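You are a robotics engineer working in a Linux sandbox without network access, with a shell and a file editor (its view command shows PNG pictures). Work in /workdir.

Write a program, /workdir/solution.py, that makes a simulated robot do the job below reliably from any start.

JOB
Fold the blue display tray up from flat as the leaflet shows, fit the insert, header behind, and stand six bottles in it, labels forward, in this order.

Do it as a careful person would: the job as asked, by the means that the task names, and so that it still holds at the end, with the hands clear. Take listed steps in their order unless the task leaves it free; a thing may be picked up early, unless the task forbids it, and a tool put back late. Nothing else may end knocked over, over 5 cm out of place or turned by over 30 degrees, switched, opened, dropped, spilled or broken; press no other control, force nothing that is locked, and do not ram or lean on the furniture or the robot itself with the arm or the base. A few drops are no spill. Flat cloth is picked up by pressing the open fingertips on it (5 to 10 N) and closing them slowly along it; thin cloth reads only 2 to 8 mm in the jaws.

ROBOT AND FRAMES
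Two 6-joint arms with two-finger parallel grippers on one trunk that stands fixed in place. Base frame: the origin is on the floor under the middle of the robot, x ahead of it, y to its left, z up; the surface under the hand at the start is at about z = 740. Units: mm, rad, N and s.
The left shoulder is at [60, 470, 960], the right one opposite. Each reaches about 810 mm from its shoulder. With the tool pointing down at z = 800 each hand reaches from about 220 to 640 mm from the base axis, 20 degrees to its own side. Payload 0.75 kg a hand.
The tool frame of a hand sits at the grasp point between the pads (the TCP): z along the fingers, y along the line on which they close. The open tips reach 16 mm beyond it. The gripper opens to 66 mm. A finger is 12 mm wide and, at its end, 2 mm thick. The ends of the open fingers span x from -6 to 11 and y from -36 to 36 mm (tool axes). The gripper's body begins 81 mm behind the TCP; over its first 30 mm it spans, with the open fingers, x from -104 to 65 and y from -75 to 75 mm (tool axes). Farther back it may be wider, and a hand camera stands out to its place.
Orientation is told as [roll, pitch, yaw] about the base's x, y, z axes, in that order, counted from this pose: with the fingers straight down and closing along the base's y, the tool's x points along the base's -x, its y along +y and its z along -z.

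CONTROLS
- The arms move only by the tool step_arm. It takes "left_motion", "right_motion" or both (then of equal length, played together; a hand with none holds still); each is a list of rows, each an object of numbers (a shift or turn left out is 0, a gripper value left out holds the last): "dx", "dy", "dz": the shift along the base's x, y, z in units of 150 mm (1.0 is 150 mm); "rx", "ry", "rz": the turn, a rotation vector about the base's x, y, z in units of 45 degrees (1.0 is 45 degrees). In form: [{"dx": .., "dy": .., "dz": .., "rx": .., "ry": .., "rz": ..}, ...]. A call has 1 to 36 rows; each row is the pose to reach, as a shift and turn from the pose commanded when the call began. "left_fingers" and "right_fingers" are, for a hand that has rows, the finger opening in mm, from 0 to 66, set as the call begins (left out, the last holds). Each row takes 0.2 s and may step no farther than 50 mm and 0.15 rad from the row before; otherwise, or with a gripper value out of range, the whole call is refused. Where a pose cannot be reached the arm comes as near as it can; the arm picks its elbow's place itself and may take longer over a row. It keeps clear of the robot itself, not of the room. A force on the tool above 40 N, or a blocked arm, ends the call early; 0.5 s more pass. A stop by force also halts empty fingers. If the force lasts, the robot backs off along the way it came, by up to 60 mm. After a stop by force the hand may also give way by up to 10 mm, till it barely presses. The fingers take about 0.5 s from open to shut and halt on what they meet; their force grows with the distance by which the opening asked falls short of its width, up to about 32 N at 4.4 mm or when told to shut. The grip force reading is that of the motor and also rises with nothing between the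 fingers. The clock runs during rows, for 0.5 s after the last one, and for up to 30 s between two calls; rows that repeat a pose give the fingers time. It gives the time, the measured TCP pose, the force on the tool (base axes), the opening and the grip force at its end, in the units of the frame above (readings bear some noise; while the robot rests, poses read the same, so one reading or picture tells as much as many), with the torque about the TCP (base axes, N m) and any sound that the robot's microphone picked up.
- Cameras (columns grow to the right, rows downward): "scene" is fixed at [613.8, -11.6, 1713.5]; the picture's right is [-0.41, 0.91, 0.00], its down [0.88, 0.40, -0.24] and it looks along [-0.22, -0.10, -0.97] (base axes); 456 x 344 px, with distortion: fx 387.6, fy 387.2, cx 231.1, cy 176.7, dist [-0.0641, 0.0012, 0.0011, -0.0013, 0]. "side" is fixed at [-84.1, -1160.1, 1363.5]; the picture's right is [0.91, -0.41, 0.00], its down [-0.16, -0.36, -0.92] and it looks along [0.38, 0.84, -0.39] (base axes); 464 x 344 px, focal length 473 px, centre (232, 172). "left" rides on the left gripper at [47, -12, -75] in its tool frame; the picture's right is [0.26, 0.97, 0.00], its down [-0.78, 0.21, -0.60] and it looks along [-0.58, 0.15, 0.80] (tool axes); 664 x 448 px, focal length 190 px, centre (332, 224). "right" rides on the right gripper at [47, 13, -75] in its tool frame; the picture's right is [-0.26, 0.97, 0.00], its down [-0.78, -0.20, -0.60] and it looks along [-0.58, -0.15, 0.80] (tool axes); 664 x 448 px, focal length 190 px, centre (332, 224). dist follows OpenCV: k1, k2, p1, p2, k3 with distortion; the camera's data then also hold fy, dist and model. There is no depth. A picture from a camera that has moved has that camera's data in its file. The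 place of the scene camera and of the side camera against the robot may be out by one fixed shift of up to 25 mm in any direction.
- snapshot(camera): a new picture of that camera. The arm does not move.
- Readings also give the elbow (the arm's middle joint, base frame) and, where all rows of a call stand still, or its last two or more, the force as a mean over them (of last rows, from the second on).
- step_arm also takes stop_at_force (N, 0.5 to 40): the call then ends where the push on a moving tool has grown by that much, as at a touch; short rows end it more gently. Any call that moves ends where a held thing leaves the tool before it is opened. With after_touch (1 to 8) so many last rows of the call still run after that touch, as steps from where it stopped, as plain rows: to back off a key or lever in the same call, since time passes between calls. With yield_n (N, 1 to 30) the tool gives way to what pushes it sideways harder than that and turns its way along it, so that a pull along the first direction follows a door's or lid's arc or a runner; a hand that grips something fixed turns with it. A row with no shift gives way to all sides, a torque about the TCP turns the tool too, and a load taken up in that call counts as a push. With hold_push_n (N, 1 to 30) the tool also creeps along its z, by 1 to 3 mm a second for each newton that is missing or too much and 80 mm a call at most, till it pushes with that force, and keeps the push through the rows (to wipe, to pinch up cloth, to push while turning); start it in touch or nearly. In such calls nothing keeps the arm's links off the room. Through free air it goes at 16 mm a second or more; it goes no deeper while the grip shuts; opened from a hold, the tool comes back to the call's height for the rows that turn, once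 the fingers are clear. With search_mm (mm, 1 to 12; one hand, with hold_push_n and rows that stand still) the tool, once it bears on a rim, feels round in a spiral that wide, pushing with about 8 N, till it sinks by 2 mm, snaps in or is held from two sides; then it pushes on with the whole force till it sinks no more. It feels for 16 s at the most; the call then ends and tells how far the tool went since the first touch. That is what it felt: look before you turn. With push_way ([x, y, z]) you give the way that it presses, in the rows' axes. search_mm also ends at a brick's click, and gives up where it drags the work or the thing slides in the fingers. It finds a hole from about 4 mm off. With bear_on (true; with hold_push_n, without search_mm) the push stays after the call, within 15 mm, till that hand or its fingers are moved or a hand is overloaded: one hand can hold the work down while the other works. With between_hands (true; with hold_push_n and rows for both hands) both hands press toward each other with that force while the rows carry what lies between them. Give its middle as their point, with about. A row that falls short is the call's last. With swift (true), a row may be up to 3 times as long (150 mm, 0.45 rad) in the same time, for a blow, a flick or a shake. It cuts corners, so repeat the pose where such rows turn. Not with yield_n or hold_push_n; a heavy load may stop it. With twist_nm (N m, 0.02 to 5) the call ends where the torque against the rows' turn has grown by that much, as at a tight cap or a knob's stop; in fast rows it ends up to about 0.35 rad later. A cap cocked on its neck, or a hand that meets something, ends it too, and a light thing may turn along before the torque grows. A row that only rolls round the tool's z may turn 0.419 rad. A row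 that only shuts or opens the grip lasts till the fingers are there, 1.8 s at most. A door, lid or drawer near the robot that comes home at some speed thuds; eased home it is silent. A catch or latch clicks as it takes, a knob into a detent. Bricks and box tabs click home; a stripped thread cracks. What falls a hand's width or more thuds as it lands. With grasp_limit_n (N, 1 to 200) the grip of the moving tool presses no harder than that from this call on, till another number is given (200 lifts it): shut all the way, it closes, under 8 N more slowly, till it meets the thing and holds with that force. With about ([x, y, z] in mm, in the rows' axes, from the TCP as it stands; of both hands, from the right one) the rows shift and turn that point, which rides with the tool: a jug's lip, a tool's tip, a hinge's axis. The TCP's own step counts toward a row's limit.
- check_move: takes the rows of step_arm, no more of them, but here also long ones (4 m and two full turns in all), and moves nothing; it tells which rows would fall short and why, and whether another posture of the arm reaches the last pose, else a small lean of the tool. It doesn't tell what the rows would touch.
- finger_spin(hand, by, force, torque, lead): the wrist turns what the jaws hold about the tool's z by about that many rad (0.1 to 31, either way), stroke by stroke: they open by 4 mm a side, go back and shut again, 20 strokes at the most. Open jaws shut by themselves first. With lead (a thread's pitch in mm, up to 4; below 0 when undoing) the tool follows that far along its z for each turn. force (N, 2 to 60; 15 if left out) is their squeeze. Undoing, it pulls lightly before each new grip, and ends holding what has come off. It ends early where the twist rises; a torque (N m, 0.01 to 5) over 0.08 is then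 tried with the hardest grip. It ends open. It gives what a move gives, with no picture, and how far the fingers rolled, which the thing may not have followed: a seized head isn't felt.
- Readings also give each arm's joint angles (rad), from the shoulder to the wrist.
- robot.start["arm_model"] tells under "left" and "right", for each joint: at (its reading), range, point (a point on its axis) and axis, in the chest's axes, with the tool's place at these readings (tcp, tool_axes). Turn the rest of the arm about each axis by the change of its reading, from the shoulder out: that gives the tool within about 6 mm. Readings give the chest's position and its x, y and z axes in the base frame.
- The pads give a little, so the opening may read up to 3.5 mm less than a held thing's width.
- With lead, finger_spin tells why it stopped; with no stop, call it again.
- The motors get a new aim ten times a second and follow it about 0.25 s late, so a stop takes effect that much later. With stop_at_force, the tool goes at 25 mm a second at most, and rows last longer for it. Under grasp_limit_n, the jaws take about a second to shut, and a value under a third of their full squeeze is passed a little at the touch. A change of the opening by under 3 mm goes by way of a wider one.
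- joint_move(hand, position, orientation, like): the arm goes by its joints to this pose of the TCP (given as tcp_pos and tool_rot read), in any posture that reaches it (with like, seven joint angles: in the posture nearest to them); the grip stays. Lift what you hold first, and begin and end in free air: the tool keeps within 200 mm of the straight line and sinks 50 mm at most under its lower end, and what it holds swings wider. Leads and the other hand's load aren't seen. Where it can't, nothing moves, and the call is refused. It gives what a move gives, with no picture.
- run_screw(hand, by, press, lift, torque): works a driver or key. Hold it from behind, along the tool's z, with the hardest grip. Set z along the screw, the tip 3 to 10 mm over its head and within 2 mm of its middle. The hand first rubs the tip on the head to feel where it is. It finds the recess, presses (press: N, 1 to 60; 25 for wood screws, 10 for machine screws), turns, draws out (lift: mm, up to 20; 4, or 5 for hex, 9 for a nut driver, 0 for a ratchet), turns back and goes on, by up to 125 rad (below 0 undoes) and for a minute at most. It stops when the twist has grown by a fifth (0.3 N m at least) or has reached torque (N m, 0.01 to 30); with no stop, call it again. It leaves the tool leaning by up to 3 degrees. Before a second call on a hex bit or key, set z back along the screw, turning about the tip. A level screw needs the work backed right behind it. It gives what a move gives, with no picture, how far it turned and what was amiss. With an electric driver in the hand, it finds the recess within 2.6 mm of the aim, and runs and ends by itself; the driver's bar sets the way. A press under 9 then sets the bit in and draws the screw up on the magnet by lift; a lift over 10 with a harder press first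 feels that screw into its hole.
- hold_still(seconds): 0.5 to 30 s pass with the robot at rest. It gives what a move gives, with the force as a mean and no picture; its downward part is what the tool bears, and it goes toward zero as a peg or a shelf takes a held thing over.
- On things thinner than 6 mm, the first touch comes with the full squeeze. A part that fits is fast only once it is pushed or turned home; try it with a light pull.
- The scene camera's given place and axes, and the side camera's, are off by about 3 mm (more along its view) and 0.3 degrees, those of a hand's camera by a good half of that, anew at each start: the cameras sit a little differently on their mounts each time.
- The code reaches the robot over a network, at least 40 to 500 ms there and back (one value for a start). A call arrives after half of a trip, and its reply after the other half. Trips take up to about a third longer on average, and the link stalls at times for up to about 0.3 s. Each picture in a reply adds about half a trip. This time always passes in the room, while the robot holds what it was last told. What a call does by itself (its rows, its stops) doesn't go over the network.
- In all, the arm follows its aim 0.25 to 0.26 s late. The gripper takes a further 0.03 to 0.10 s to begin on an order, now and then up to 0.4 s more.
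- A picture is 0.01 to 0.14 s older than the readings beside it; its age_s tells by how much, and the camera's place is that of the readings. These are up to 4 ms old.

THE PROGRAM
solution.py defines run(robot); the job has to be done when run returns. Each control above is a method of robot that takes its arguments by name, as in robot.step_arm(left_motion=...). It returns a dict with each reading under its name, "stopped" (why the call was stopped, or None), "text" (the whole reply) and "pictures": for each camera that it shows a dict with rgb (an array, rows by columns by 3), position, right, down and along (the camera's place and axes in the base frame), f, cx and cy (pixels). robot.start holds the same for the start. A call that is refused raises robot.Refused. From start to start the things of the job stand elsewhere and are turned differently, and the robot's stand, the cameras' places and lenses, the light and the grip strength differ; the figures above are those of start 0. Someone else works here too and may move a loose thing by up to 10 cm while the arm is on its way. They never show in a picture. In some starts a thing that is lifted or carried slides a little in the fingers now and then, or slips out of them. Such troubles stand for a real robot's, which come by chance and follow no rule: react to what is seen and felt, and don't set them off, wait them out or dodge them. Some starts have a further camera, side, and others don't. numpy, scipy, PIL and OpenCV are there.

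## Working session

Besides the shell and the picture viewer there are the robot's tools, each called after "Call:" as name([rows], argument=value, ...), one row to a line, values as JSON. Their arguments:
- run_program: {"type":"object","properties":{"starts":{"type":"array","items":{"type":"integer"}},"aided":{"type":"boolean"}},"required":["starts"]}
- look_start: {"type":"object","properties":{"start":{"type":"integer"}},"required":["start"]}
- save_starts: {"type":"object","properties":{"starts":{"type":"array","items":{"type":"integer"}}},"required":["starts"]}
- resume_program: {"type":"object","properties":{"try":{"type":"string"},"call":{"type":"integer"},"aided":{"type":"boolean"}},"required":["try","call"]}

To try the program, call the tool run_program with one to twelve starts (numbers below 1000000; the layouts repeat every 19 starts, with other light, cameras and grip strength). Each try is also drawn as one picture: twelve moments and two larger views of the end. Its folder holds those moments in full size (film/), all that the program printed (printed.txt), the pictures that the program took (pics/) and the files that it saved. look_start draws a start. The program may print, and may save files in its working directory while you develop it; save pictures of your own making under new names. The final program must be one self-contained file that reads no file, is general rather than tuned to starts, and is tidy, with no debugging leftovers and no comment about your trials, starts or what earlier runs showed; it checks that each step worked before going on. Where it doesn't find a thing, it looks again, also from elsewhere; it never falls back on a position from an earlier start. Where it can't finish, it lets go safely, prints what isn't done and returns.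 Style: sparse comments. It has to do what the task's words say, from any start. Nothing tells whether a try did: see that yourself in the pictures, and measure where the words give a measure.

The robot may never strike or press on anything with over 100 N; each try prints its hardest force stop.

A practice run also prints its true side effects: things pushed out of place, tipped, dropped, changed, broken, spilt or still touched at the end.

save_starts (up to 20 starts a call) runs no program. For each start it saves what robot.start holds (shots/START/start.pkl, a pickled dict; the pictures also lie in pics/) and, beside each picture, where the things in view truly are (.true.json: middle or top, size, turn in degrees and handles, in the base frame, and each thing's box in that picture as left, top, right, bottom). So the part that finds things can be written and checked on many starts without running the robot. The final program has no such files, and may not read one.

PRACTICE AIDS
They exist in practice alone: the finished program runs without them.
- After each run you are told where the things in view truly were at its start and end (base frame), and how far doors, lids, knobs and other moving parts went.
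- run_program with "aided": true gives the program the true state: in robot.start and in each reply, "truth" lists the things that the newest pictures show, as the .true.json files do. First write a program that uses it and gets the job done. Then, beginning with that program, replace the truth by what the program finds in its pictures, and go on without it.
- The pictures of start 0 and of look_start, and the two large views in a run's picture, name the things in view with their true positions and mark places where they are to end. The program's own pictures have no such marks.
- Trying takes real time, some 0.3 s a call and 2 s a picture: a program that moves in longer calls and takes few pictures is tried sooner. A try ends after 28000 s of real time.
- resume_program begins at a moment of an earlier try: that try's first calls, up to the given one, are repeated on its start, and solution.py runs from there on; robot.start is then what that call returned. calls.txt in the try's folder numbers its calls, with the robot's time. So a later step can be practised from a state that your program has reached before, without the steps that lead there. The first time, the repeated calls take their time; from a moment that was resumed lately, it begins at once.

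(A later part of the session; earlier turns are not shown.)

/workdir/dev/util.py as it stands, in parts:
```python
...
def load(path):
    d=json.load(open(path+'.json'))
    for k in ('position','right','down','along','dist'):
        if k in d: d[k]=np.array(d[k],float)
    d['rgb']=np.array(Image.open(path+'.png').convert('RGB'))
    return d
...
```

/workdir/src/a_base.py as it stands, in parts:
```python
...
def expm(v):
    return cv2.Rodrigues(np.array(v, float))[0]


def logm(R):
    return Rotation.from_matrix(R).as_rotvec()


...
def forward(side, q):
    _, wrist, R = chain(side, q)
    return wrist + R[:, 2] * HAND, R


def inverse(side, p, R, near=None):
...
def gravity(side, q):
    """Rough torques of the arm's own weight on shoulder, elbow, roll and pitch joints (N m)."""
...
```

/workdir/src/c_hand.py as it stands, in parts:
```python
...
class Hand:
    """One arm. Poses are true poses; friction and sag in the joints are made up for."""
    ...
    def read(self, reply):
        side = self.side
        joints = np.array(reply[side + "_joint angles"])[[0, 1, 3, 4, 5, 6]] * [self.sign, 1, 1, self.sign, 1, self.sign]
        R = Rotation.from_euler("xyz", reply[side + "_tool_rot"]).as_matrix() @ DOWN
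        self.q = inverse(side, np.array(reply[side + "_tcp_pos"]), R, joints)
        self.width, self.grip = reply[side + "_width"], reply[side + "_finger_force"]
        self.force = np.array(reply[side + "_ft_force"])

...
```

```bash
cd /workdir; cat src/b_cam.py src/d_tray.py dev/devlib.py dev/util.py; cat solution.py; cat o
```

```text
# ---------------------------------------------------------------- cameras

def nominal_mount(side):
    s = 1 if side == "right" else -1
    u, _, v = np.linalg.svd(np.array([[-0.256 * s, 0.9667, 0], [-0.7755, -0.2055 * s, -0.597],
                                      [-0.5771, -0.1528 * s, 0.8023]]).T)
    return vec(47.2, 12.5 * s, -75), u @ v


class View:
    """A picture with its camera's pose."""

    def __init__(self, pic, p=None, R=None):
        self.rgb = np.asarray(pic["rgb"])
        self.f, self.c = vec(pic["f"], pic.get("fy", pic["f"])), vec(pic["cx"] - 0.5, pic["cy"] - 0.5)
        self.dist = pic.get("dist")
        self.p = np.array(pic["position"], float) if p is None else p
        self.R = np.column_stack([pic["right"], pic["down"], pic["along"]]) if R is None else R
        self.soft = cv2.GaussianBlur(self.rgb.astype(np.float32), (0, 0), 0.6)
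        self.h, self.w = self.rgb.shape[:2]
        self.free = np.ones((self.h, self.w), np.float32)

    def project(self, X, p=None, R=None):
        Y = (X - (self.p if p is None else p)) @ (self.R if R is None else R)
        u = Y[..., :2] / np.maximum(Y[..., 2:], 1e-3)
        if self.dist is not None:
            r = np.minimum((u * u).sum(-1, keepdims=True), 2.0)
            u = u * (1 + r * (self.dist[0] + r * self.dist[1]))
        return u * self.f + self.c

    def rays(self, u):
        v = d = (np.asarray(u, float) - self.c) / self.f
        if self.dist is not None:
            for _ in range(4):
                r = (v * v).sum(-1, keepdims=True)
                v = d / (1 + r * (self.dist[0] + r * self.dist[1]))
        return np.concatenate([v, np.ones_like(v[..., :1])], -1) @ self.R.T

    def on_plane(self, u, z):
        d = self.rays(u)
        return self.p + d * (z - self.p[2]) / np.minimum(d[..., 2:], -1e-6)

    def sample(self, image, u, order=1):
        u = np.clip(u, -10, 5000)
        if image.ndim == 3:
            return np.stack([self.sample(image[..., k], u, order) for k in range(image.shape[2])], -1)
        return map_coordinates(image, [u[..., 1], u[..., 0]], order=order, cval=0)

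    def blueness(self):
        return (self.soft[..., 2] - self.soft[..., 0]) / (self.soft[..., 2] + self.soft[..., 0] + 20)


def peak(score, strength):
    """Sub-sample place of each row's best score."""
    k = np.clip(score.argmax(1), 1, score.shape[1] - 2)
    i = np.arange(len(k))
    a, b, c = strength[i, k - 1], strength[i, k], strength[i, k + 1]
    return k + np.clip(0.5 * (a - c) / np.minimum(a - 2 * b + c, -1e-3), -1, 1)


def robust_fit(residual, x, steps, prior_sd, scale, sd=1.0, rounds=4):
    """Gauss-Newton with Cauchy weights and a prior at zero; gives x, residuals, information."""
    for _ in range(rounds):
        r, J = jacobian(residual, x, steps)
        w = 1 / (1 + (r / scale) ** 2) / sd ** 2
        info = J.T @ (J * w[:, None])
        x = x - np.linalg.solve(info + np.diag(prior_sd ** -2.0), J.T @ (w * r) + x / prior_sd ** 2)
    return x, residual(x), info


def fit_mount(pic, side, width):
    """The camera's place on its hand, from the outline of the fingers in its picture."""
    p0, R0 = nominal_mount(side)
    view = View(pic, p0, R0)
    corners = np.array([[9.2, 0, 16.15], [-1.05, 0, 16.15], [-25.2, 6.3, -55], [21, 25, -42]])
    kind = np.repeat([0, 1, 2], [4, 20, 14])
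    part = np.r_[np.linspace(0.25, 0.75, 4), np.linspace(0.05, 0.75, 20), np.linspace(0.04, 0.6, 14)]
    a, b = corners[[0, 1, 0]][kind], corners[[1, 2, 3]][kind]
    X, T = a + (b - a) * part[:, None] + [0, width / 2, 0], (b - a) * 0.01
    X, T = np.vstack([X, X * [1, -1, 1]]), np.vstack([T, T * [1, -1, 1]])
    outward = np.r_[np.where(kind == 2, 1, -1), np.where(kind == 2, -1, 1)]
    x = np.zeros(6)

    def seen(x, X):
        return view.project(X, p0 + x[:3], expm(x[3:]) @ R0)

    for reach in (12, 7, 3, 2):
        u = seen(x, X)
        t = seen(x, X + T) - u
        n = np.c_[t[:, 1], -t[:, 0]] * (outward / np.linalg.norm(t, axis=1))[:, None]
        s = np.arange(-reach - 3, reach + 3.1, 0.25)
        v = view.sample(view.soft[..., 2], u[:, None] + n[:, None] * s[:, None])
        rise = v[:, 14:-10] - v[:, 10:-14]
        score = rise * (v[:, :-24] < 0.62 * v[:, 24:])
        ok = score.max(1) > 8
        goal = u + n * (0.25 * peak(score, rise) - reach)[:, None]
        x, _, _ = robust_fit(lambda x: ((seen(x, X) - goal) * n).sum(1)[ok], x, [0.01] * 3 + [1e-5] * 3,
                             vec(2, 2, 2.5, 0.003, 0.003, 0.003), reach / 4, 0.6)
    return p0 + x[:3], expm(x[3:]) @ R0


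def finger_mask(view, mount, width):
    """1 where the hand's own fingers do not cover the picture."""
    free = np.ones((view.h, view.w), np.uint8)
    tip = [[9.2, 0, 16.2], [-1.1, 0, 16.2]]
    bars = (tip + [[-25.5, 6.3, -55], [-25.5, 27, -55], [-17, 6, -55], [0, 0, 0]],
            tip + [[21, 25, -42], [22, 4, -42], [15, 4, -45], [0, 0, 0]],
            [[x, y, z] for y in (4.5, 26) for x, z in ((21, -41), (26.5, -46), (28, -53), (25, -64), (14, -48), (14, -64))],
            [[x, y, z] for y in (5, 26) for x, z in ((-26, -54), (25, -59), (25, -80), (-5, -80), (-26, -66))])
    for bar in bars:
        for s in (1, -1):
            u = view.project((np.array(bar) + [0, width / 2, 0]) * [1, s, 1], *mount)
            cv2.fillConvexPoly(free, cv2.convexHull(np.clip(u, -3000, 3000).astype(np.int32)), 0)
    return cv2.erode(free, np.ones((5, 5), np.uint8)).astype(np.float32)


# ---------------------------------------------------------------- the flat blank

BLANK_EDGES = [((0, 106), (88, 106)), ((90, 104.4), (118.3, 102.55)), ((118.3, 102.55), (143.5, 88.5)),
               ((143.5, 88.5), (143.5, 65.2)), ((141, 56.7), (189.1, 53.6)), ((189.1, 53.6), (189.1, 43)),
               ((189.1, 20), (189.1, 0))]


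def blank_outline(step=4.0):
    points, normals = [], []
    for a, b in np.array(BLANK_EDGES, float):
        t = unit(b - a)
        for s in np.arange(2, np.linalg.norm(b - a) - 1.5, step):
            for flip in ((1, 1), (1, -1), (-1, 1), (-1, -1)):
                points.append([*(a + t * s) * flip, CARD])
                normals.append([*vec(-t[1], t[0]) * flip, 0])
    return np.array(points), np.array(normals)


def blue_edges(view, X, N, T, reach, p=None, R=None):
    """Where blue card ends near the points X, searching along N: pixels, their normals, which were found."""
    u = view.project(X, p, R)
    t = view.project(X + T * 0.5, p, R) - u
    n = np.c_[t[:, 1], -t[:, 0]] / (np.linalg.norm(t, axis=1)[:, None] + 1e-9)
    n *= np.sign(((view.project(X + N * 0.5, p, R) - u) * n).sum(1))[:, None]
    line = u[:, None] + n[:, None] * np.arange(-reach - 3, reach + 3.1, 0.5)[:, None]
    blue, red, free = (view.sample(i, line) for i in (view.blueness(), view.soft[..., 0], view.free))
    rise = red[:, 7:-5] - red[:, 5:-7]
    score = rise * ((blue[:, :-12] > 0.2) & (blue[:, 12:] < blue[:, :-12] - 0.12) & (red[:, 12:] > 60)
                    & (free[:, :-12] > 0.9) & (free[:, 12:] > 0.9))
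    return u + n * (0.5 * peak(score, rise) - reach)[:, None], n, score.max(1) > 6


def sight_blank(view, pose, reaches=(30, 20, 12, 8, 5, 4, 3, 3)):
    """The camera's pose in the frame of the flat blank, with its information matrix and the share of edge found."""
    X, N = blank_outline()
    T, spin = np.cross(N, UP), rz(pose[2])
    p, R = spin.T @ (view.p - [*pose[:2], TABLE]), spin.T @ view.R
    x = np.zeros(6)
    for reach in reaches:
        pc, Rc = p + x[:3], expm(x[3:]) @ R
        P = X - np.outer(((pc - X) * N).sum(1) > 0, [0, 0, 0.9])
        goal, n, ok = blue_edges(view, P, N, T, reach, pc, Rc)
        ok &= (P - pc) @ Rc[:, 2] > 20
        if ok.sum() < 30:
            return None
        x, r, info = robust_fit(lambda x: ((view.project(P[ok], p + x[:3], expm(x[3:]) @ R) - goal[ok]) * n[ok]).sum(1),
                                x, [0.01] * 3 + [1e-5] * 3, vec(25, 25, 25, 0.12, 0.12, 0.12), reach / 5, 1.0)
    shown = (view.sample(view.free, view.project(X, pc, Rc)) > 0.9) & ((X - pc) @ Rc[:, 2] > 20)
    return p + x[:3], expm(x[3:]) @ R, info, (abs(r) < 1).sum() / max(shown.sum(), 1)


def calibrate(hands, sightings, poses):
    """Fits both arms' errors and the blank's poses to all sightings (view, index of the pose, result)."""
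    n = len(CAL_SD)
    floor = np.diag(np.r_[[0.3] * 3, [0.0012] * 3] ** 2)
    weights = [np.linalg.cholesky(np.linalg.inv(np.linalg.inv(s[2] + np.eye(6) * 1e-4) + floor)).T for _, _, s in sightings]

    def residual(x):
        out = [x[:2 * n] / np.tile(CAL_SD, 2), (x[2 * n:] - np.ravel(poses)) / 100]
        for (view, k, (ps, Rs, _, _)), W in zip(sightings, weights):
            i = hands.index(view.hand)
            p, R = view.hand.camera(view.q, x[i * n:i * n + n])
            pose = x[2 * n + 3 * k:]
            spin = rz(pose[2])
            out.append(W @ np.r_[spin.T @ (p - [*pose[:2], TABLE]) - ps, logm(spin.T @ R @ Rs.T)])
        return np.concatenate(out)

    x = np.r_[hands[0].cal, hands[1].cal, np.ravel(poses)]
    for _ in range(3):
        r, J = jacobian(residual, x, np.full(len(x), 1e-5))
        x = x - np.linalg.lstsq(J, r, rcond=None)[0]
    hands[0].cal, hands[1].cal = x[:n], x[n:2 * n]
    return list(x[2 * n:].reshape(-1, 3)), residual(x)[2 * n + 3 * len(poses):].reshape(-1, 6)
import pickle,glob,sys,os,contextlib,traceback,time
exec(''.join(open(f).read() for f in sorted(glob.glob('/workdir/src/*.py'))))
np.set_printoptions(suppress=True,precision=1,linewidth=170)
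class Rec:
    def __init__(s,robot):
        s.robot=robot;s.start=robot.start;s.Refused=robot.Refused;s.log=[('start',{},robot.start,None)];s.tag=None;s.last=robot.start
    def __getattr__(s,name):
        f=getattr(s.robot,name)
        def g(**kw):
            r=f(**kw); s.log.append((name,kw,r,s.tag));s.last=r
            if name!='snapshot':
                ex=[l for l in r['text'].split('\n') if l and not l.startswith(('left_','right_','time','chest','left joints','right joints'))]
                if ex or r['stopped']: print('   !!',len(s.log)-1,r['stopped'],ex)
            return r
        return g
    def save(s): pickle.dump(s.log,open('log.pkl','wb'))
def truth(r,name): return [t for t in r['truth'] if t['name']==name]
def angles(r):
    return ' '.join('%s=%.0f'%(''.join(w[0] for w in t['name'].split()[3:]),t['now']) for t in r['truth'] if 'now' in t)
def tray_truth(r):
    t=truth(r,'blue display tray')[0];yaw=t['yaw']-180 if t['yaw']>0 else t['yaw']
    return vec(*t['centre'][:2],rad(yaw))
def dev_run(robot,main):
    robot=Rec(robot)
    try:
        with contextlib.redirect_stdout(open('out.txt','w',buffering=1)):
            try: main(robot)
            except Exception: print(traceback.format_exc())
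    finally: robot.save()
def dev_cal(rig,key):
    f=f'/workdir/dev/cal{key}.pkl';L,R=rig.hands
    if os.path.exists(f):
        L.cal,R.cal,pose=pickle.load(open(f,'rb'));return pose
    pose=tray_truth(rig.robot.start);c=vec(*pose[:2],TABLE);S=[]
    for h,views in ((R,[((-30,-20,150),0,0,0),((-10,-40,110),.9,.5,.8),((0,-50,110),-.5,.5,.3),((-20,-60,90),1.6,.6,1.6),((10,0,120),.2,.4,2.4)]),
                    (L,[((-50,170,200),-.8,.5,-1.),((-40,120,160),-.3,.8,-1.2),((-30,60,130),-1.4,.8,-.9),((-20,30,110),-.9,.9,-1.),((-60,150,190),-2,.5,-1.4)])):
        home=h.pose()
        for d,yaw,lean,tw in views:
            if not h.reaches(c+d,tool(yaw,lean,tw)): print('unreach',d);continue
            rig.move(h,(c+d,tool(yaw,lean,tw)),rest=2,learn=True);v=h.look();s=sight_blank(v,pose)
            if s is None or s[3]<.6: print('bad view',s and s[3]);continue
            S.append((v,0,s));(pose,),res=calibrate(rig.hands,S,[pose]);print(h.side,round(s[3],2),pose,np.degrees(pose[2]),np.abs(res).max(1),h.shift)
        rig.move(h,(vec(330,-330*h.sign,1000),DOWN))
    pickle.dump((L.cal,R.cal,pose),open(f,'wb'));return pose
class Fr:
    def __init__(s,pose): s.R=rz(pose[2]);s.o=vec(*pose[:2],TABLE);s.yaw=pose[2]
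    def w(s,*v): return s.o+s.R@vec(*v)
    def l(s,p): return s.R.T@(p-s.o)
def show(rig,cam,tag=''):
    r=rig.robot.snapshot(camera=cam);t=truth(r,'blue display tray')
    print('   pic',len(rig.robot.log)-1,tag,angles(r),t and (t[0]['centre'],t[0]['yaw'],t[0]['tilt']))
import json, numpy as np, cv2
from PIL import Image
def load(path):
    d=json.load(open(path+'.json'))
    for k in ('position','right','down','along','dist'):
        if k in d: d[k]=np.array(d[k],float)
    d['rgb']=np.array(Image.open(path+'.png').convert('RGB'))
    return d
def montage(ims,cols,path,scale=1):
    ims=[cv2.resize(i,None,fx=scale,fy=scale,interpolation=cv2.INTER_AREA if scale<1 else cv2.INTER_CUBIC) if scale!=1 else i for i in ims]
    h=max(i.shape[0] for i in ims);w=max(i.shape[1] for i in ims)
    rows=(len(ims)+cols-1)//cols
    M=np.zeros((rows*h,cols*w,3),np.uint8)
    for k,i in enumerate(ims): M[(k//cols)*h:(k//cols)*h+i.shape[0],(k%cols)*w:(k%cols)*w+i.shape[1]]=i
    Image.fromarray(M).save(path)
exec(open('/workdir/dev/devlib.py').read())
def run(robot): dev_run(robot,main)
def main(robot):
    rig=Rig(robot);L,R=rig.hands
    pose=dev_cal(rig,3);F=Fr(pose)
    rig.move(L,(vec(330,330,1000),DOWN))
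    P=vec(340,-200,TABLE)
    rig.move(R,(P+[0,0,120],DOWN),fingers=0)
    for yaw,lean,tw in ((.5,.4,.5+np.pi),(-1.8,.5,-1.8+np.pi/2),(-1.8,1.0,-1.8+np.pi/2),(1.3,1.0,1.3-np.pi/2)):
        Rr=tool(yaw,lean,tw)
        rig.move(R,(P+[0,0,40]-Rr@TIP,Rr),learn=True)
        rig.place(R,P+[0,0,10]-Rr@TIP,Rr);print('down in tool',Rr.T@[0,0,-1]*100,'placed',R.point()-P,R.shift)
        for z in (6,4,2,1,0,-1):
            rig.move(R,(P+[0,0,z]-Rr@TIP,Rr));print('  ',z,R.point()-P,R.force)
            if R.force[2]>10: break
        rig.move(R,(P+[0,0,40]-Rr@TIP,Rr))
    Rl=tool(-.9,.75,-1.0);p=F.w(-60,0,0)
    rig.move(L,(p+[0,0,190],Rl),fingers=0);rig.place(L,p+[0,0,12]-Rl@TIP,Rl);rig.move(L,(p+[0,0,3]-Rl@TIP,Rl));print('L',F.l(L.point()),L.force)
    hd=F.yaw+np.pi/2
    for lean in (.2,.6,.9):
        Rr=tool(hd+np.pi/2,lean,hd);tip=TIP+[0,20,0]
        rig.move(R,(F.w(40,-120,40)-Rr@tip,Rr),fingers=40,learn=True)
        rig.place(R,F.w(40,-114,8)-Rr@tip,Rr)
        for y,z in ((-114,0),(-109,0),(-105,0),(-103,0),(-103,2),(-102,7),(-101,12),(-98,18)):
            rig.move(R,(F.w(40,y,z)-Rr@tip,Rr),step=3);print(lean,y,z,F.l(R.point(tip)),R.force,angles(rig.reply)[:30])
            if z in (7,18) or y==-103 and z==0: show(rig,'right')
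        rig.move(R,(F.w(40,-125,30)-Rr@tip,Rr));show(rig,'right','released')
#!/bin/bash
for d in $(ls -d /workdir/runs/$(ls /workdir/runs | tail -1 | cut -c1-3)_*); do echo "== $d"; cut -c1-${W:-200} $d/out.txt; done
```

View /workdir/start0/pics/000_scene.png

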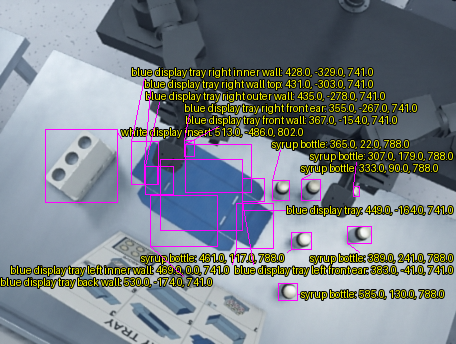

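View /workdir/start0/pics/000_right.png

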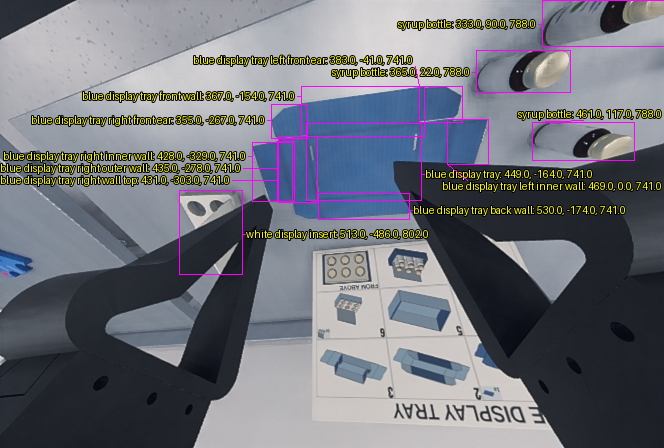

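View /workdir/start0/pics/000_side.png

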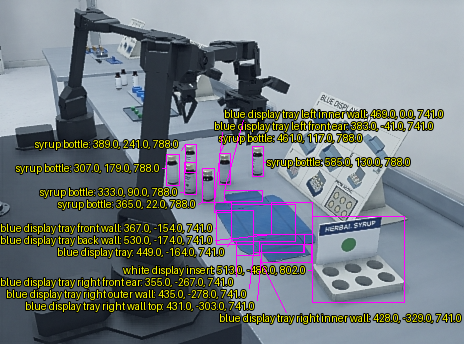

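```bash
cd /workdir; cat summ.py; python3 summ.py | head -80; ls runs; python3 - <<'E'
import json
d=json.load(open('shots/3/pics/000_scene.true.json')) if False else None
import glob
print(glob.glob('shots/3/*'),glob.glob('shots/3/pics/*'))
E
```

```text
import json,pickle,glob
for s in range(19):
    st=pickle.load(open(f'shots/{s}/start.pkl','rb'))
    th={}
    bott=set()
    for f in glob.glob(f'shots/{s}/pics/*.true.json'):
        for t in json.load(open(f))['things']:
            if t['name']=='syrup bottle': bott.add((tuple(t['centre']),t['yaw'],tuple(t['size'])))
            else: th[t['name']]=t
    print(s,list(st['pictures']),st['left_tcp_pos'],st['right_tcp_pos'], st['chest position'])
    for n in ['blue display tray','white display insert']:
        t=th.get(n); print('   ',n,t and (t['centre'],t['size'],t['yaw'],t['foot_top_z']))
    print('   ',[(b[0][:2],b[1]) for b in sorted(bott)], {b[2] for b in bott})
    print('   ',[n for n in th if 'display' not in n], len(th))
    p=st['pictures']['scene']; print('   ',p['position'],p['along'],p['f'],p['rgb'].shape, st['pictures']['left']['f'], st['pictures']['left']['rgb'].shape)
0 ['scene', 'right', 'left', 'side'] [331.3, 121.6, 981.0] [375.8, -181.6, 1004.9] [0.1, -0.1, 960.2]
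    blue display tray ([449.0, -164.0, 741.0], [181.0, 117.0, 2.0], -97.0, [740.0, 742.0])
    white display insert ([513.0, -486.0, 802.0], [166.0, 111.0, 125.0], -10.0, [740.0, 865.0])
    [((307.0, 179.0), -117.0), ((333.0, 90.0), -47.0), ((365.0, 22.0), -98.0), ((389.0, 241.0), -47.0), ((461.0, 117.0), -118.0), ((585.0, 130.0), -80.0)] {(35.0, 35.0, 96.0)}
    [] 10
    [ 613.8  -11.6 1713.5] [-0.221  -0.1007 -0.9701] 387.6 (344, 456, 3) 190.0 (448, 664, 3)
1 ['scene', 'right', 'left', 'side'] [328.1, 131.8, 1009.7] [335.0, -108.6, 1008.5] [0.0, 0.0, 960.1]
    blue display tray ([447.0, -122.0, 741.0], [181.0, 117.0, 2.0], -140.0, [740.0, 742.0])
    white display insert ([419.0, -531.0, 802.0], [166.0, 111.0, 125.0], -169.0, [740.0, 865.0])
    [((283.0, 243.0), 30.0), ((362.0, 156.0), -33.0), ((390.0, 253.0), -1.0), ((553.0, 294.0), -173.0), ((575.0, 79.0), -123.0), ((585.0, 173.0), -69.0)] {(35.0, 35.0, 96.0)}
    [] 10
    [ 186.5 -435.8 1774.4] [ 0.1614  0.3124 -0.9361] 287.9 (344, 456, 3) 190.0 (448, 664, 3)
2 ['scene', 'right', 'left', 'side'] [284.0, 55.5, 1057.9] [384.6, -316.9, 1003.9] [0.1, -0.0, 960.1]
    blue display tray ([374.0, -244.0, 741.0], [181.0, 117.0, 2.0], -88.0, [740.0, 742.0])
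    white display insert ([387.0, -652.0, 802.0], [166.0, 111.0, 125.0], 35.0, [740.0, 865.0])
    [((276.0, 55.0), -134.0), ((293.0, -35.0), -30.0), ((382.0, 131.0), -2.0), ((383.0, 18.0), -87.0), ((479.0, 1.0), -113.0), ((587.0, 28.0), -153.0)] {(35.0, 35.0, 96.0)}
    [] 10
    [  95.9 -453.3 1756.1] [ 0.2233  0.2207 -0.9494] 325.0 (344, 456, 3) 190.0 (448, 664, 3)
3 ['scene', 'right', 'left', 'side'] [338.0, 246.3, 1030.1] [281.2, -62.6, 1025.4] [-0.2, -0.0, 960.1]
    blue display tray ([487.0, -71.0, 741.0], [181.0, 117.0, 2.0], -87.0, [740.0, 742.0])
    white display insert ([516.0, -433.0, 802.0], [166.0, 111.0, 125.0], 2.0, [740.0, 865.0])
    [((324.0, 217.0), -32.0), ((357.0, 319.0), 163.0), ((388.0, 225.0), -173.0), ((515.0, 201.0), -149.0), ((532.0, 288.0), 38.0), ((580.0, 168.0), -96.0)] {(35.0, 35.0, 96.0)}
    [] 10
    [ 165.8   73.2 1749. ] [ 0.2174 -0.0209 -0.9759] 312.9 (344, 456, 3) 190.0 (448, 664, 3)
4 ['scene', 'right', 'left', 'side'] [303.6, 181.9, 1067.6] [344.0, -72.6, 996.9] [-0.1, -0.0, 959.9]
    blue display tray ([424.0, -107.0, 741.0], [181.0, 117.0, 2.0], -84.0, [740.0, 742.0])
    white display insert ([396.0, -412.0, 802.0], [166.0, 111.0, 125.0], 28.0, [740.0, 865.0])
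    [((298.0, 174.0), -61.0), ((318.0, 247.0), -152.0), ((381.0, 287.0), 0.0), ((439.0, 161.0), -57.0), ((611.0, 195.0), -169.0), ((623.0, 112.0), -94.0)] {(35.0, 35.0, 96.0)}
    [] 10
    [ 578.   -82.7 1770.9] [-0.2316 -0.0139 -0.9727] 356.3 (344, 456, 3) 190.0 (448, 664, 3)
5 ['scene', 'right', 'left', 'side'] [389.9, 306.6, 1023.4] [344.2, -74.7, 1016.5] [0.2, -0.1, 960.0]
    blue display tray ([429.0, -68.0, 741.0], [181.0, 117.0, 2.0], 117.0, [740.0, 742.0])
    white display insert ([364.0, -347.0, 802.0], [166.0, 111.0, 125.0], 59.0, [740.0, 865.0])
    [((329.0, 148.0), -84.0), ((331.0, 258.0), -9.0), ((412.0, 170.0), -115.0), ((426.0, 268.0), -26.0), ((526.0, 172.0), -162.0), ((616.0, 200.0), -29.0)] {(35.0, 35.0, 96.0)}
    [] 10
    [ 196.1 -165.6 1731.7] [ 0.1972  0.1421 -0.97  ] 354.6 (344, 456, 3) 190.0 (448, 664, 3)
6 ['scene', 'right', 'left', 'side'] [269.3, 107.0, 1069.1] [324.3, -138.8, 1015.9] [0.0, -0.1, 960.0]
    blue display tray ([395.0, -131.0, 741.0], [181.0, 117.0, 2.0], -122.0, [740.0, 742.0])
    white display insert ([357.0, -467.0, 802.0], [166.0, 111.0, 125.0], 94.0, [740.0, 865.0])
    [((231.0, 97.0), -177.0), ((311.0, 117.0), -64.0), ((349.0, 200.0), 14.0), ((372.0, 114.0), -106.0), ((476.0, 243.0), 151.0), ((485.0, 79.0), -55.0)] {(35.0, 35.0, 96.0)}
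    [] 10
    [ 540.4 -224.3 1763.2] [-0.2794  0.1237 -0.9522] 365.4 (344, 456, 3) 190.0 (448, 664, 3)
7 ['scene', 'right', 'left', 'side'] [340.5, 242.8, 1066.2] [335.3, -107.9, 1036.8] [0.2, 0.0, 960.1]
    blue display tray ([372.0, -79.0, 741.0], [181.0, 117.0, 2.0], -107.0, [740.0, 742.0])
    white display insert ([363.0, -361.0, 802.0], [166.0, 111.0, 125.0], -154.0, [740.0, 865.0])
    [((276.0, 135.0), -48.0), ((309.0, 347.0), -106.0), ((322.0, 219.0), -23.0), ((407.0, 328.0), -1.0), ((444.0, 239.0), 156.0), ((490.0, 148.0), 137.0)] {(35.0, 35.0, 96.0)}
    [] 10
    [   7.7   10.  1694.2] [ 0.3568 -0.061  -0.9322] 364.5 (344, 456, 3) 190.0 (448, 664, 3)
8 ['scene', 'right', 'left', 'side'] [367.3, 199.0, 1036.8] [337.2, -101.7, 981.1] [0.1, 0.1, 960.0]
    blue display tray ([431.0, -119.0, 741.0], [181.0, 117.0, 2.0], -96.0, [740.0, 742.0])
    white display insert ([450.0, -433.0, 802.0], [166.0, 111.0, 125.0], -112.0, [740.0, 865.0])
    [((298.0, 90.0), -77.0), ((361.0, 284.0), -139.0), ((366.0, 184.0), -61.0), ((434.0, 257.0), -177.0), ((527.0, 156.0), -150.0), ((602.0, 107.0), -98.0)] {(35.0, 35.0, 96.0)}
    [] 10
    [ 271.9   52.5 1745.9] [ 0.1606 -0.1155 -0.9802] 291.1 (344, 456, 3) 190.0 (448, 664, 3)
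9 ['scene', 'right', 'left', 'side'] [314.3, 163.9, 1067.9] [333.8, -112.4, 974.1] [0.2, -0.0, 960.1]
    blue display tray ([464.0, -137.0, 741.0], [181.0, 117.0, 2.0], 100.0, [740.0, 742.0])
    white display insert ([409.0, -452.0, 802.0], [166.0, 111.0, 125.0], 20.0, [740.0, 865.0])
    [((289.0, 51.0), -54.0), ((310.0, 119.0), -128.0), ((423.0, 120.0), -135.0), ((444.0, 247.0), -160.0), ((509.0, 225.0), -147.0), ((554.0, 95.0), -118.0)] {(35.0, 35.0, 96.0)}
    [] 10
    [ 571.4 -141.1 1741.7] [-0.2652  0.0143 -0.9641] 347.1 (344, 456, 3) 190.0 (448, 664, 3)
10 ['scene', 'right', 'left', 'side'] [394.4, 230.7, 970.2] [343.0, -78.3, 967.6] [-0.1, -0.0, 959.7]
    blue display tray ([438.0, -109.0, 741.0], [181.0, 117.0, 2.0], -111.0, [740.0, 742.0])
    white display insert ([441.0, -447.0, 802.0], [166.0, 111.0, 125.0], -150.0, [740.0, 865.0])
    [((292.0, 138.0), -22.0), ((350.0, 244.0), -131.0), ((388.0, 167.0), -113.0), ((418.0, 264.0), 3.0), ((521.0, 235.0), -43.0), ((565.0, 117.0), -139.0)] {(35.0, 35.0, 96.0)}
    [] 10
    [ 187.8 -116.1 1785.1] [ 0.1303 -0.0086 -0.9914] 380.4 (344, 456, 3) 190.0 (448, 664, 3)
11 ['scene', 'right', 'left', 'side'] [310.7, 170.3, 1063.7] [344.6, -72.7, 1018.9] [-0.0, -0.0, 960.0]
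    blue display tray ([449.0, -71.0, 741.0], [181.0, 117.0, 2.0], 74.0, [740.0, 742.0])
    white display insert ([485.0, -386.0, 802.0], [166.0, 111.0, 125.0], -136.0, [740.0, 865.0])
    [((330.0, 117.0), -176.0), ((332.0, 179.0), 122.0), ((396.0, 172.0), -13.0), ((465.0, 308.0), -105.0), ((544.0, 257.0), 164.0), ((565.0, 154.0), 177.0)] {(35.0, 35.0, 96.0)}
    [] 10
    [ 597.9 -221.3 2100.5] [-0.1964  0.1757 -0.9646] 432.2 (344, 456, 3) 190.0 (448, 664, 3)
12 ['scene', 'right', 'left', 'side'] [277.7, 80.2, 1048.0] [436.0, -224.5, 968.9] [0.1, 0.1, 959.9]
    blue display tray ([460.0, -162.0, 741.0], [181.0, 117.0, 2.0], -126.0, [740.0, 742.0])
    white display insert ([427.0, -621.0, 802.0], [166.0, 111.0, 125.0], 96.0, [740.0, 865.0])
    [((319.0, -29.0), -25.0), ((340.0, 86.0), -7.0), ((409.0, 151.0), 80.0), ((452.0, 78.0), -89.0), ((485.0, 181.0), 11.0), ((535.0, 68.0), -117.0)] {(35.0, 35.0, 96.0)}
    [] 10
    [ 150.6 -186.6 1784.9] [ 0.1627 -0.0435 -0.9857] 368.4 (344, 456, 3) 190.0 (448, 664, 3)
13 ['scene', 'right', 'left', 'side'] [378.8, 175.0, 982.4] [333.8, -115.3, 1039.8] [0.1, -0.0, 959.9]
    blue display tray ([417.0, -132.0, 741.0], [181.0, 117.0, 2.0], 124.0, [740.0, 742.0])
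002_start0
003_start0
004_start0
005_start3
006_start16
006_start3
006_start8
007_start3
008_start3
['shots/3/start.pkl', 'shots/3/pics'] ['shots/3/pics/000_scene.png', 'shots/3/pics/000_left.json', 'shots/3/pics/000_left.png', 'shots/3/pics/000_side.true.json', 'shots/3/pics/000_scene.json', 'shots/3/pics/000_scene.true.json', 'shots/3/pics/000_right.true.json', 'shots/3/pics/000_right.png', 'shots/3/pics/000_left.true.json', 'shots/3/pics/000_side.json', 'shots/3/pics/000_right.json', 'shots/3/pics/000_side.png']Exception ignored on flushing sys.stdout:
BrokenPipeError: [Errno 32] Broken pipe
```

```bash
cd /workdir; python3 - <<'E'
import pickle,numpy as np
np.set_printoptions(suppress=True,precision=2,linewidth=170)
L=pickle.load(open('runs/008_start3/log.pkl','rb'))
seen=set()
for i,(n,kw,r,t) in enumerate(L):
    if n!='step_arm':continue
    ex=[l for l in r['text'].split('\n') if l and not l.startswith(('left_','right_','time','chest','left joints','right joints'))]
    for e in ex:
        k=e[:70]
        if k not in seen: seen.add(k);print(i,e[:420],r['right_tcp_pos'],r['right_tool_rot'],r['right_joint angles'])
print(L[3][2]['text']);print(L[3][2].keys())
E
```

```text
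15 right hand out of reach, approached as far as the arm can: row 22 (row 22: joint 6 at its end (1 is at the shoulder); short by 1.0 mm and 0.087 rad) [335.3, -209.6, 793.7] [0.41, -0.091, -1.478] [0.946, 0.351, 0.0, 2.175, -0.773, 0.534, 3.063]
16 right hand out of reach, approached as far as the arm can: row 1 (row 1: joint 6 at its end (1 is at the shoulder); short by 20.0 mm and 0.017 rad) [334.1, -209.1, 785.3] [0.398, -0.098, -1.473] [0.946, 0.377, 0.0, 2.168, -0.771, 0.524, 3.063]
84 stops so far: 1, the hardest at 40 N [391.7, -99.8, 772.1] [-1.077, -0.173, 0.862] [1.192, 1.016, 0.0, 1.293, -1.056, 1.412, 0.949]
84 stopped in row 3 (right hand): the force on the tool passed its limit at 40 N (the readings are from after the stop); the commanded pose is now the measured one [391.7, -99.8, 772.1] [-1.077, -0.173, 0.862] [1.192, 1.016, 0.0, 1.293, -1.056, 1.412, 0.949]
85 right hand out of reach, approached as far as the arm can: row 2 (row 2: the arm would meet the robot's body; short by 19.0 mm and 0.0 rad) [394.6, -92.1, 773.2] [-1.089, -0.167, 0.86] [1.194, 1.045, 0.0, 1.23, -1.054, 1.44, 0.918]
85 stops so far: 2, the hardest at 40 N [394.6, -92.1, 773.2] [-1.089, -0.167, 0.86] [1.194, 1.045, 0.0, 1.23, -1.054, 1.44, 0.918]
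86 stops so far: 3, the hardest at 40 N [398.2, -83.0, 773.9] [-1.098, -0.169, 0.86] [1.196, 1.079, 0.0, 1.159, -1.056, 1.466, 0.888]
88 stops so far: 4, the hardest at 42 N [401.1, -75.3, 775.1] [-1.11, -0.162, 0.857] [1.197, 1.114, 0.0, 1.084, -1.056, 1.501, 0.848]
89 stops so far: 5, the hardest at 42 N [403.8, -67.9, 776.0] [-1.119, -0.161, 0.857] [1.199, 1.145, 0.0, 1.018, -1.059, 1.525, 0.819]
time: 5.8
left_tcp_pos: [328.5, 322.7, 997.9]
left_tool_rot: [-0.028, -0.012, 0.019]
left_ft_force: [1.2, -2.4, -0.2]
left_ft_torque: [-0.04, -0.03, -0.01]
left_width: 66.1
left_finger_force: 0.1
left_joint angles: [0.489, -0.166, 0.0, 1.965, 0.019, 1.319, 0.504]
left_elbow: [70.4, 467.1, 1263.2]
right_tcp_pos: [349.2, -201.9, 791.5]
right_tool_rot: [-0.037, 0.42, 0.46]
right_ft_force: [-3.6, -3.1, 1.5]
right_ft_torque: [0.06, -0.06, -0.08]
right_width: 0.0
right_finger_force: 26.1
right_joint angles: [0.714, 0.684, 0.0, 1.534, 0.068, 1.34, 0.215]
right_elbow: [238.3, -314.0, 1153.4]
right joints allow a turn about the tool's z of: [2.793, -3.142]
chest position: [-0.2, -0.0, 960.1]
chest axes: [[1.0, 0.0, 0.0], [0.0, 1.0, 0.0], [0.0, 0.0, 1.0]]
dict_keys(['stopped', 'text', 'time', 'left_tcp_pos', 'left_tool_rot', 'left_ft_force', 'left_ft_torque', 'left_width', 'left_finger_force', 'left_joint angles', 'left_elbow', 'right_tcp_pos', 'right_tool_rot', 'right_ft_force', 'right_ft_torque', 'right_width', 'right_finger_force', 'right_joint angles', 'right_elbow', "right joints allow a turn about the tool's z of", 'chest position', 'chest axes', 'truth', 'pictures'])
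```

```bash
cd /workdir; python3 - <<'E'
import json
d=json.load(open('shots/3/pics/000_scene.true.json'))
for t in d['things']: print(t)
import pickle
st=pickle.load(open('shots/3/start.pkl','rb'));print(st['arm_model']['right'])
E
```

```text
{'name': 'blue display tray', 'centre': [487.0, -71.0, 741.0], 'size': [181.0, 117.0, 2.0], 'yaw': -87.0, 'tilt': 0, 'foot_top_z': [740.0, 742.0], 'box': [237, 128, 290, 168]}
{'name': 'white display insert', 'centre': [516.0, -433.0, 802.0], 'size': [166.0, 111.0, 125.0], 'yaw': 2.0, 'tilt': 0, 'foot_top_z': [740.0, 865.0], 'box': [348, 96, 391, 155]}
{'name': 'syrup bottle', 'centre': [324.0, 217.0, 788.0], 'size': [35.0, 35.0, 96.0], 'yaw': -32.0, 'tilt': 0, 'foot_top_z': [740.0, 836.0], 'box': [175, 194, 190, 208]}
{'name': 'syrup bottle', 'centre': [388.0, 225.0, 788.0], 'size': [35.0, 35.0, 96.0], 'yaw': -173.0, 'tilt': 0, 'foot_top_z': [740.0, 836.0], 'box': [174, 175, 186, 189]}
{'name': 'syrup bottle', 'centre': [580.0, 168.0, 788.0], 'size': [35.0, 35.0, 96.0], 'yaw': -96.0, 'tilt': 0, 'foot_top_z': [740.0, 836.0], 'box': [186, 114, 200, 133]}
{'name': 'syrup bottle', 'centre': [357.0, 319.0, 788.0], 'size': [35.0, 35.0, 96.0], 'yaw': 163.0, 'tilt': 0, 'foot_top_z': [740.0, 836.0], 'box': [141, 186, 158, 201]}
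{'name': 'syrup bottle', 'centre': [515.0, 201.0, 788.0], 'size': [35.0, 35.0, 96.0], 'yaw': -149.0, 'tilt': 0, 'foot_top_z': [740.0, 836.0], 'box': [177, 134, 191, 152]}
{'name': 'syrup bottle', 'centre': [532.0, 288.0, 788.0], 'size': [35.0, 35.0, 96.0], 'yaw': 38.0, 'tilt': 0, 'foot_top_z': [740.0, 836.0], 'box': [151, 131, 165, 150]}
{'name': 'blue display tray front wall', 'centre': [404.0, -74.0, 741.0], 'moves': 'turns', 'axis': [-0.05, 1.0, 0.0], 'pivot': [428.0, -73.0, 741.0], 'now': -0.0, 'shut_open': [90.0, 0.0], 'box': [243, 162, 284, 181]}
{'name': 'blue display tray left front ear', 'centre': [401.0, 39.0, 741.0], 'handles': [[404.0, 61.0, 741.0]], 'moves': 'turns', 'axis': [1.0, 0.05, 0.0], 'pivot': [400.0, 14.0, 741.0], 'now': -0.0, 'shut_open': [90.0, 0.0], 'box': [227, 169, 245, 182]}
{'name': 'blue display tray right front ear', 'centre': [411.0, -188.0, 741.0], 'handles': [[416.0, -209.0, 741.0]], 'moves': 'turns', 'axis': [-1.0, -0.05, 0.0], 'pivot': [408.0, -163.0, 741.0], 'now': 0.0, 'shut_open': [90.0, 0.0]}
{'name': 'blue display tray left inner wall', 'centre': [479.0, 95.0, 741.0], 'handles': [[478.0, 110.0, 741.0]], 'moves': 'turns', 'axis': [1.0, 0.05, 0.0], 'pivot': [480.0, 72.0, 741.0], 'now': -0.0, 'shut_open': [90.0, 0.0], 'box': [209, 138, 227, 171]}
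{'name': 'blue display tray left outer wall', 'centre': [481.0, 44.0, 741.0], 'moves': 'turns', 'axis': [1.0, 0.05, 0.0], 'pivot': [482.0, 20.0, 741.0], 'now': 0.0, 'shut_open': [90.0, 0.0], 'box': [223, 135, 243, 170]}
{'name': 'blue display tray left wall top', 'centre': [480.0, 70.0, 741.0], 'moves': 'turns', 'axis': [1.0, 0.05, 0.0], 'pivot': [480.0, 67.0, 741.0], 'now': -0.0, 'shut_open': [90.0, 0.0], 'box': [222, 137, 228, 170]}
{'name': 'blue display tray right outer wall', 'centre': [492.0, -185.0, 741.0], 'moves': 'turns', 'axis': [-1.0, -0.05, 0.0], 'pivot': [491.0, -161.0, 741.0], 'now': 0.0, 'shut_open': [90.0, 0.0], 'box': [290, 126, 309, 160]}
{'name': 'blue display tray right wall top', 'centre': [493.0, -211.0, 741.0], 'moves': 'turns', 'axis': [-1.0, -0.05, 0.0], 'pivot': [493.0, -208.0, 741.0], 'now': -0.0, 'shut_open': [90.0, 0.0], 'box': [303, 127, 311, 158]}
{'at': [1.0732, 0.38694, 0.0, 1.15139, 0.00035, 1.62647, 1.06709], 'range': [[-3.05433, 3.05433], [-1.81514, 1.22173], [0.0, 0.0], [0.03491, 3.10669], [-3.05433, 3.05433], [-1.8326, 2.19911], [-3.05433, 3.05433]], 'point': [[60.0, -470.0, -48.1], [60.0, -470.0, 0.0], [60.0, -470.0, 0.0], [140.4, -322.1, 255.3], [235.8, -146.4, 261.8], [283.5, -58.6, 265.1], [282.3, -60.7, 160.4]], 'axis': [[0.0, 0.0, 1.0], [-0.8787, 0.4773, 0.0], [0.0, 0.0, 0.0], [-0.8787, 0.4773, 0.0], [0.4771, 0.8783, 0.0324], [-0.8787, 0.4773, 0.0004], [-0.0114, -0.0202, -0.9997]], 'slides': [False, False, False, False, False, False, False], 'tcp': [281.3, -62.6, 65.4], 'tool_axes': [[-0.9999, -0.0052, 0.0107], [-0.0054, 0.9998, -0.0201], [-0.0106, -0.0202, -0.9997]]}
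```

```bash
cd /workdir; cat > dev/an14.py <<'E'
exec(open('/workdir/dev/devlib.py').read())
np.set_printoptions(suppress=True,precision=2,linewidth=170)
def jac(side,q):
    p,R=forward(side,q);J=[]
    for d in np.eye(6)*1e-6:
        p2,R2=forward(side,q+d);J.append(np.r_[(p2-p)/1e-3,logm(R2@R.T)/1e-6])
    return np.array(J).T
class RB: pass
for run in sys.argv[1:]:
  L=pickle.load(open(run+'/log.pkl','rb'))
  rb=RB();rb.start=L[0][2]
  for side in ('right','left'):
    h=Hand(rb,side);cmd=h.command;E=[];T=[];G=[];I=[]
    for i,(n,kw,r,t) in enumerate(L):
        if n!='step_arm':continue
        if 'out of reach' in r['text'] or r['stopped']: break
        if side+'_motion' not in kw: continue
        m=kw[side+'_motion'][-1]
        cmd=(cmd[0]+150*vec(m['dx'],m['dy'],m['dz']),expm(vec(m['rx'],m['ry'],m['rz'])*np.pi/4)@cmd[1])
        h.read(r);qc=inverse(side,*cmd,h.q)
        E.append(qc-h.q);T.append(jac(side,h.q).T@np.r_[r[side+'_ft_force'],r[side+'_ft_torque']]);G.append(np.r_[0,gravity(side,h.q),0]);I.append(i)
    E,T,G=np.array(E)*1e3,np.array(T),np.array(G)
    print(run,side,len(E))
    if len(E)<8: continue
    for j in range(6):
        A=np.c_[T[:,j],G[:,j],np.ones(len(E))];x=np.linalg.lstsq(A,E[:,j],rcond=None)[0]
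        print('  j',j,'mrad per Nm, per grav, const',x,'res',(E[:,j]-A@x).std().round(2),'sd',E[:,j].std().round(2),'tau range',T[:,j].min().round(2),T[:,j].max().round(2))
E
python3 dev/an14.py runs/007_start3 runs/005_start3 runs/006_start8 runs/006_start16; W=150; cut -c1-150 runs/007_start3/out.txt | tail -40
```

```text
runs/007_start3 right 10
  j 0 mrad per Nm, per grav, const [-6.9   0.    2.14] res 2.92 sd 3.79 tau range -0.81 0.54
  j 1 mrad per Nm, per grav, const [ -4.73   2.71 -32.22] res 7.11 sd 11.68 tau range -6.18 0.47
  j 2 mrad per Nm, per grav, const [-2.78 -4.26  7.31] res 4.73 sd 7.33 tau range -1.03 5.68
  j 3 mrad per Nm, per grav, const [-51.94 395.36  -9.73] res 12.2 sd 15.55 tau range -0.09 0.43
  j 4 mrad per Nm, per grav, const [-2.55  4.52  5.84] res 1.8 sd 1.96 tau range -0.25 0.56
  j 5 mrad per Nm, per grav, const [-99.82   0.    -4.94] res 13.34 sd 14.17 tau range -0.11 0.05
runs/007_start3 left 1
runs/005_start3 right 30
  j 0 mrad per Nm, per grav, const [-7.4   0.   -0.27] res 3.4 sd 4.12 tau range -0.62 0.51
  j 1 mrad per Nm, per grav, const [ -5.01   0.86 -20.21] res 7.32 sd 10.23 tau range -6.14 1.4
  j 2 mrad per Nm, per grav, const [-4.25 -3.67  0.74] res 4.25 sd 6.24 tau range -1.25 3.31
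  j 3 mrad per Nm, per grav, const [ -9.26 112.3   10.18] res 21.88 sd 23.56 tau range -0.22 0.18
  j 4 mrad per Nm, per grav, const [-6.6  11.59  3.64] res 4.46 sd 6.92 tau range -0.71 3.89
  j 5 mrad per Nm, per grav, const [31.92  0.   -8.17] res 25.05 sd 25.09 tau range -0.05 0.09
runs/005_start3 left 7
runs/006_start8 right 49
  j 0 mrad per Nm, per grav, const [-3.62  0.    0.26] res 4.38 sd 4.51 tau range -0.78 0.57
  j 1 mrad per Nm, per grav, const [ -6.09   0.88 -22.42] res 12.71 sd 13.1 tau range -0.86 1.28
  j 2 mrad per Nm, per grav, const [ -7.14 -13.22  34.6 ] res 7.17 sd 11.43 tau range -1.98 2.02
  j 3 mrad per Nm, per grav, const [-1.06 12.11 -1.89] res 6.14 sd 6.37 tau range -0.22 0.26
  j 4 mrad per Nm, per grav, const [  2.29 -16.74   9.47] res 4.91 sd 5.59 tau range -1.49 1.64
  j 5 mrad per Nm, per grav, const [-62.41   0.     2.95] res 7.74 sd 8.1 tau range -0.08 0.09
runs/006_start8 left 49
  j 0 mrad per Nm, per grav, const [-5.71  0.    0.22] res 4.77 sd 5.08 tau range -0.8 0.91
  j 1 mrad per Nm, per grav, const [ -1.17   0.18 -18.88] res 11.91 sd 11.93 tau range -1.1 1.68
  j 2 mrad per Nm, per grav, const [ -6.86 -14.16  39.61] res 7.72 sd 12.62 tau range -2.1 2.38
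  j 3 mrad per Nm, per grav, const [10.87 -0.33 -0.58] res 3.62 sd 3.97 tau range -0.25 0.38
  j 4 mrad per Nm, per grav, const [  1.37 -19.63   5.32] res 5.65 sd 6.02 tau range -1.94 1.86
  j 5 mrad per Nm, per grav, const [-123.18    0.     -4.57] res 5.72 sd 8.14 tau range -0.11 0.08
runs/006_start16 right 49
  j 0 mrad per Nm, per grav, const [-3.8   0.    0.98] res 3.31 sd 3.54 tau range -0.84 0.93
  j 1 mrad per Nm, per grav, const [ -2.94  -0.29 -17.7 ] res 11.61 sd 11.74 tau range -0.97 1.75
  j 2 mrad per Nm, per grav, const [ -6.02  -0.39 -11.03] res 5.82 sd 9.78 tau range -2.07 2.2
  j 3 mrad per Nm, per grav, const [ 1.94 -1.67 -1.86] res 4.27 sd 4.28 tau range -0.18 0.26
  j 4 mrad per Nm, per grav, const [  0.19 -10.81   5.58] res 3.54 sd 3.73 tau range -1.75 1.83
  j 5 mrad per Nm, per grav, const [-25.23   0.     6.1 ] res 6.55 sd 6.61 tau range -0.07 0.1
runs/006_start16 left 49
  j 0 mrad per Nm, per grav, const [-5.88  0.    1.28] res 4.76 sd 5.1 tau range -0.79 0.75
  j 1 mrad per Nm, per grav, const [ -2.18   0.54 -20.02] res 11.22 sd 11.29 tau range -0.93 1.6
  j 2 mrad per Nm, per grav, const [-7.31 -7.78 15.77] res 6.2 sd 11.48 tau range -1.86 2.22
  j 3 mrad per Nm, per grav, const [ 9.57 -0.74 -0.88] res 4.26 sd 4.43 tau range -0.33 0.26
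  j 4 mrad per Nm, per grav, const [  1.6  -13.09   5.8 ] res 4.67 sd 4.99 tau range -1.91 1.85
  j 5 mrad per Nm, per grav, const [-107.94    0.     -1.36] res 6.21 sd 7.57 tau range -0.09 0.07
down in tool [47.9 -0.  87.8] placed [0.2 0.2 9.9] [-2.2 -1.5  0.8]
   4 [-1.8 -2.3  2.5] [ 1.  -1.9  3.9]
   1 [-1.5 -2.1  2.3] [-11.2 -12.9  19.4]
   -2 [-1.2 -2.   2.3] [-17.6 -18.5  31.1]
   !! 12 stopped in row 2 (right hand): the force on the tool passed its limit at 49 N (the readings are from after the stop); the commanded pose is n
   -5 [-3.2  1.2  2.7] [-0.2  2.3  1.7]
   !! 13 None ['stops so far: 1, the hardest at 49 N']
   !! 14 None ['stops so far: 1, the hardest at 49 N']
Traceback (most recent call last):
  File "<string>", line 27, in dev_run
  File "solution.py", line 12, in main
    rig.place(R,P+[0,0,10]-Rr@TIP,Rr);print('down in tool',Rr.T@[0,0,-1]*100,'placed',R.point()-P,R.shift)
    ~~~~~~~~~^^^^^^^^^^^^^^^^^^^^^^^^
  File "<string>", line 447, in place
  File "<string>", line 441, in move
  File "<string>", line 431, in play
  File "<string>", line 10, in g
Refused: row 1 steps farther than a row can; nothing moved
```

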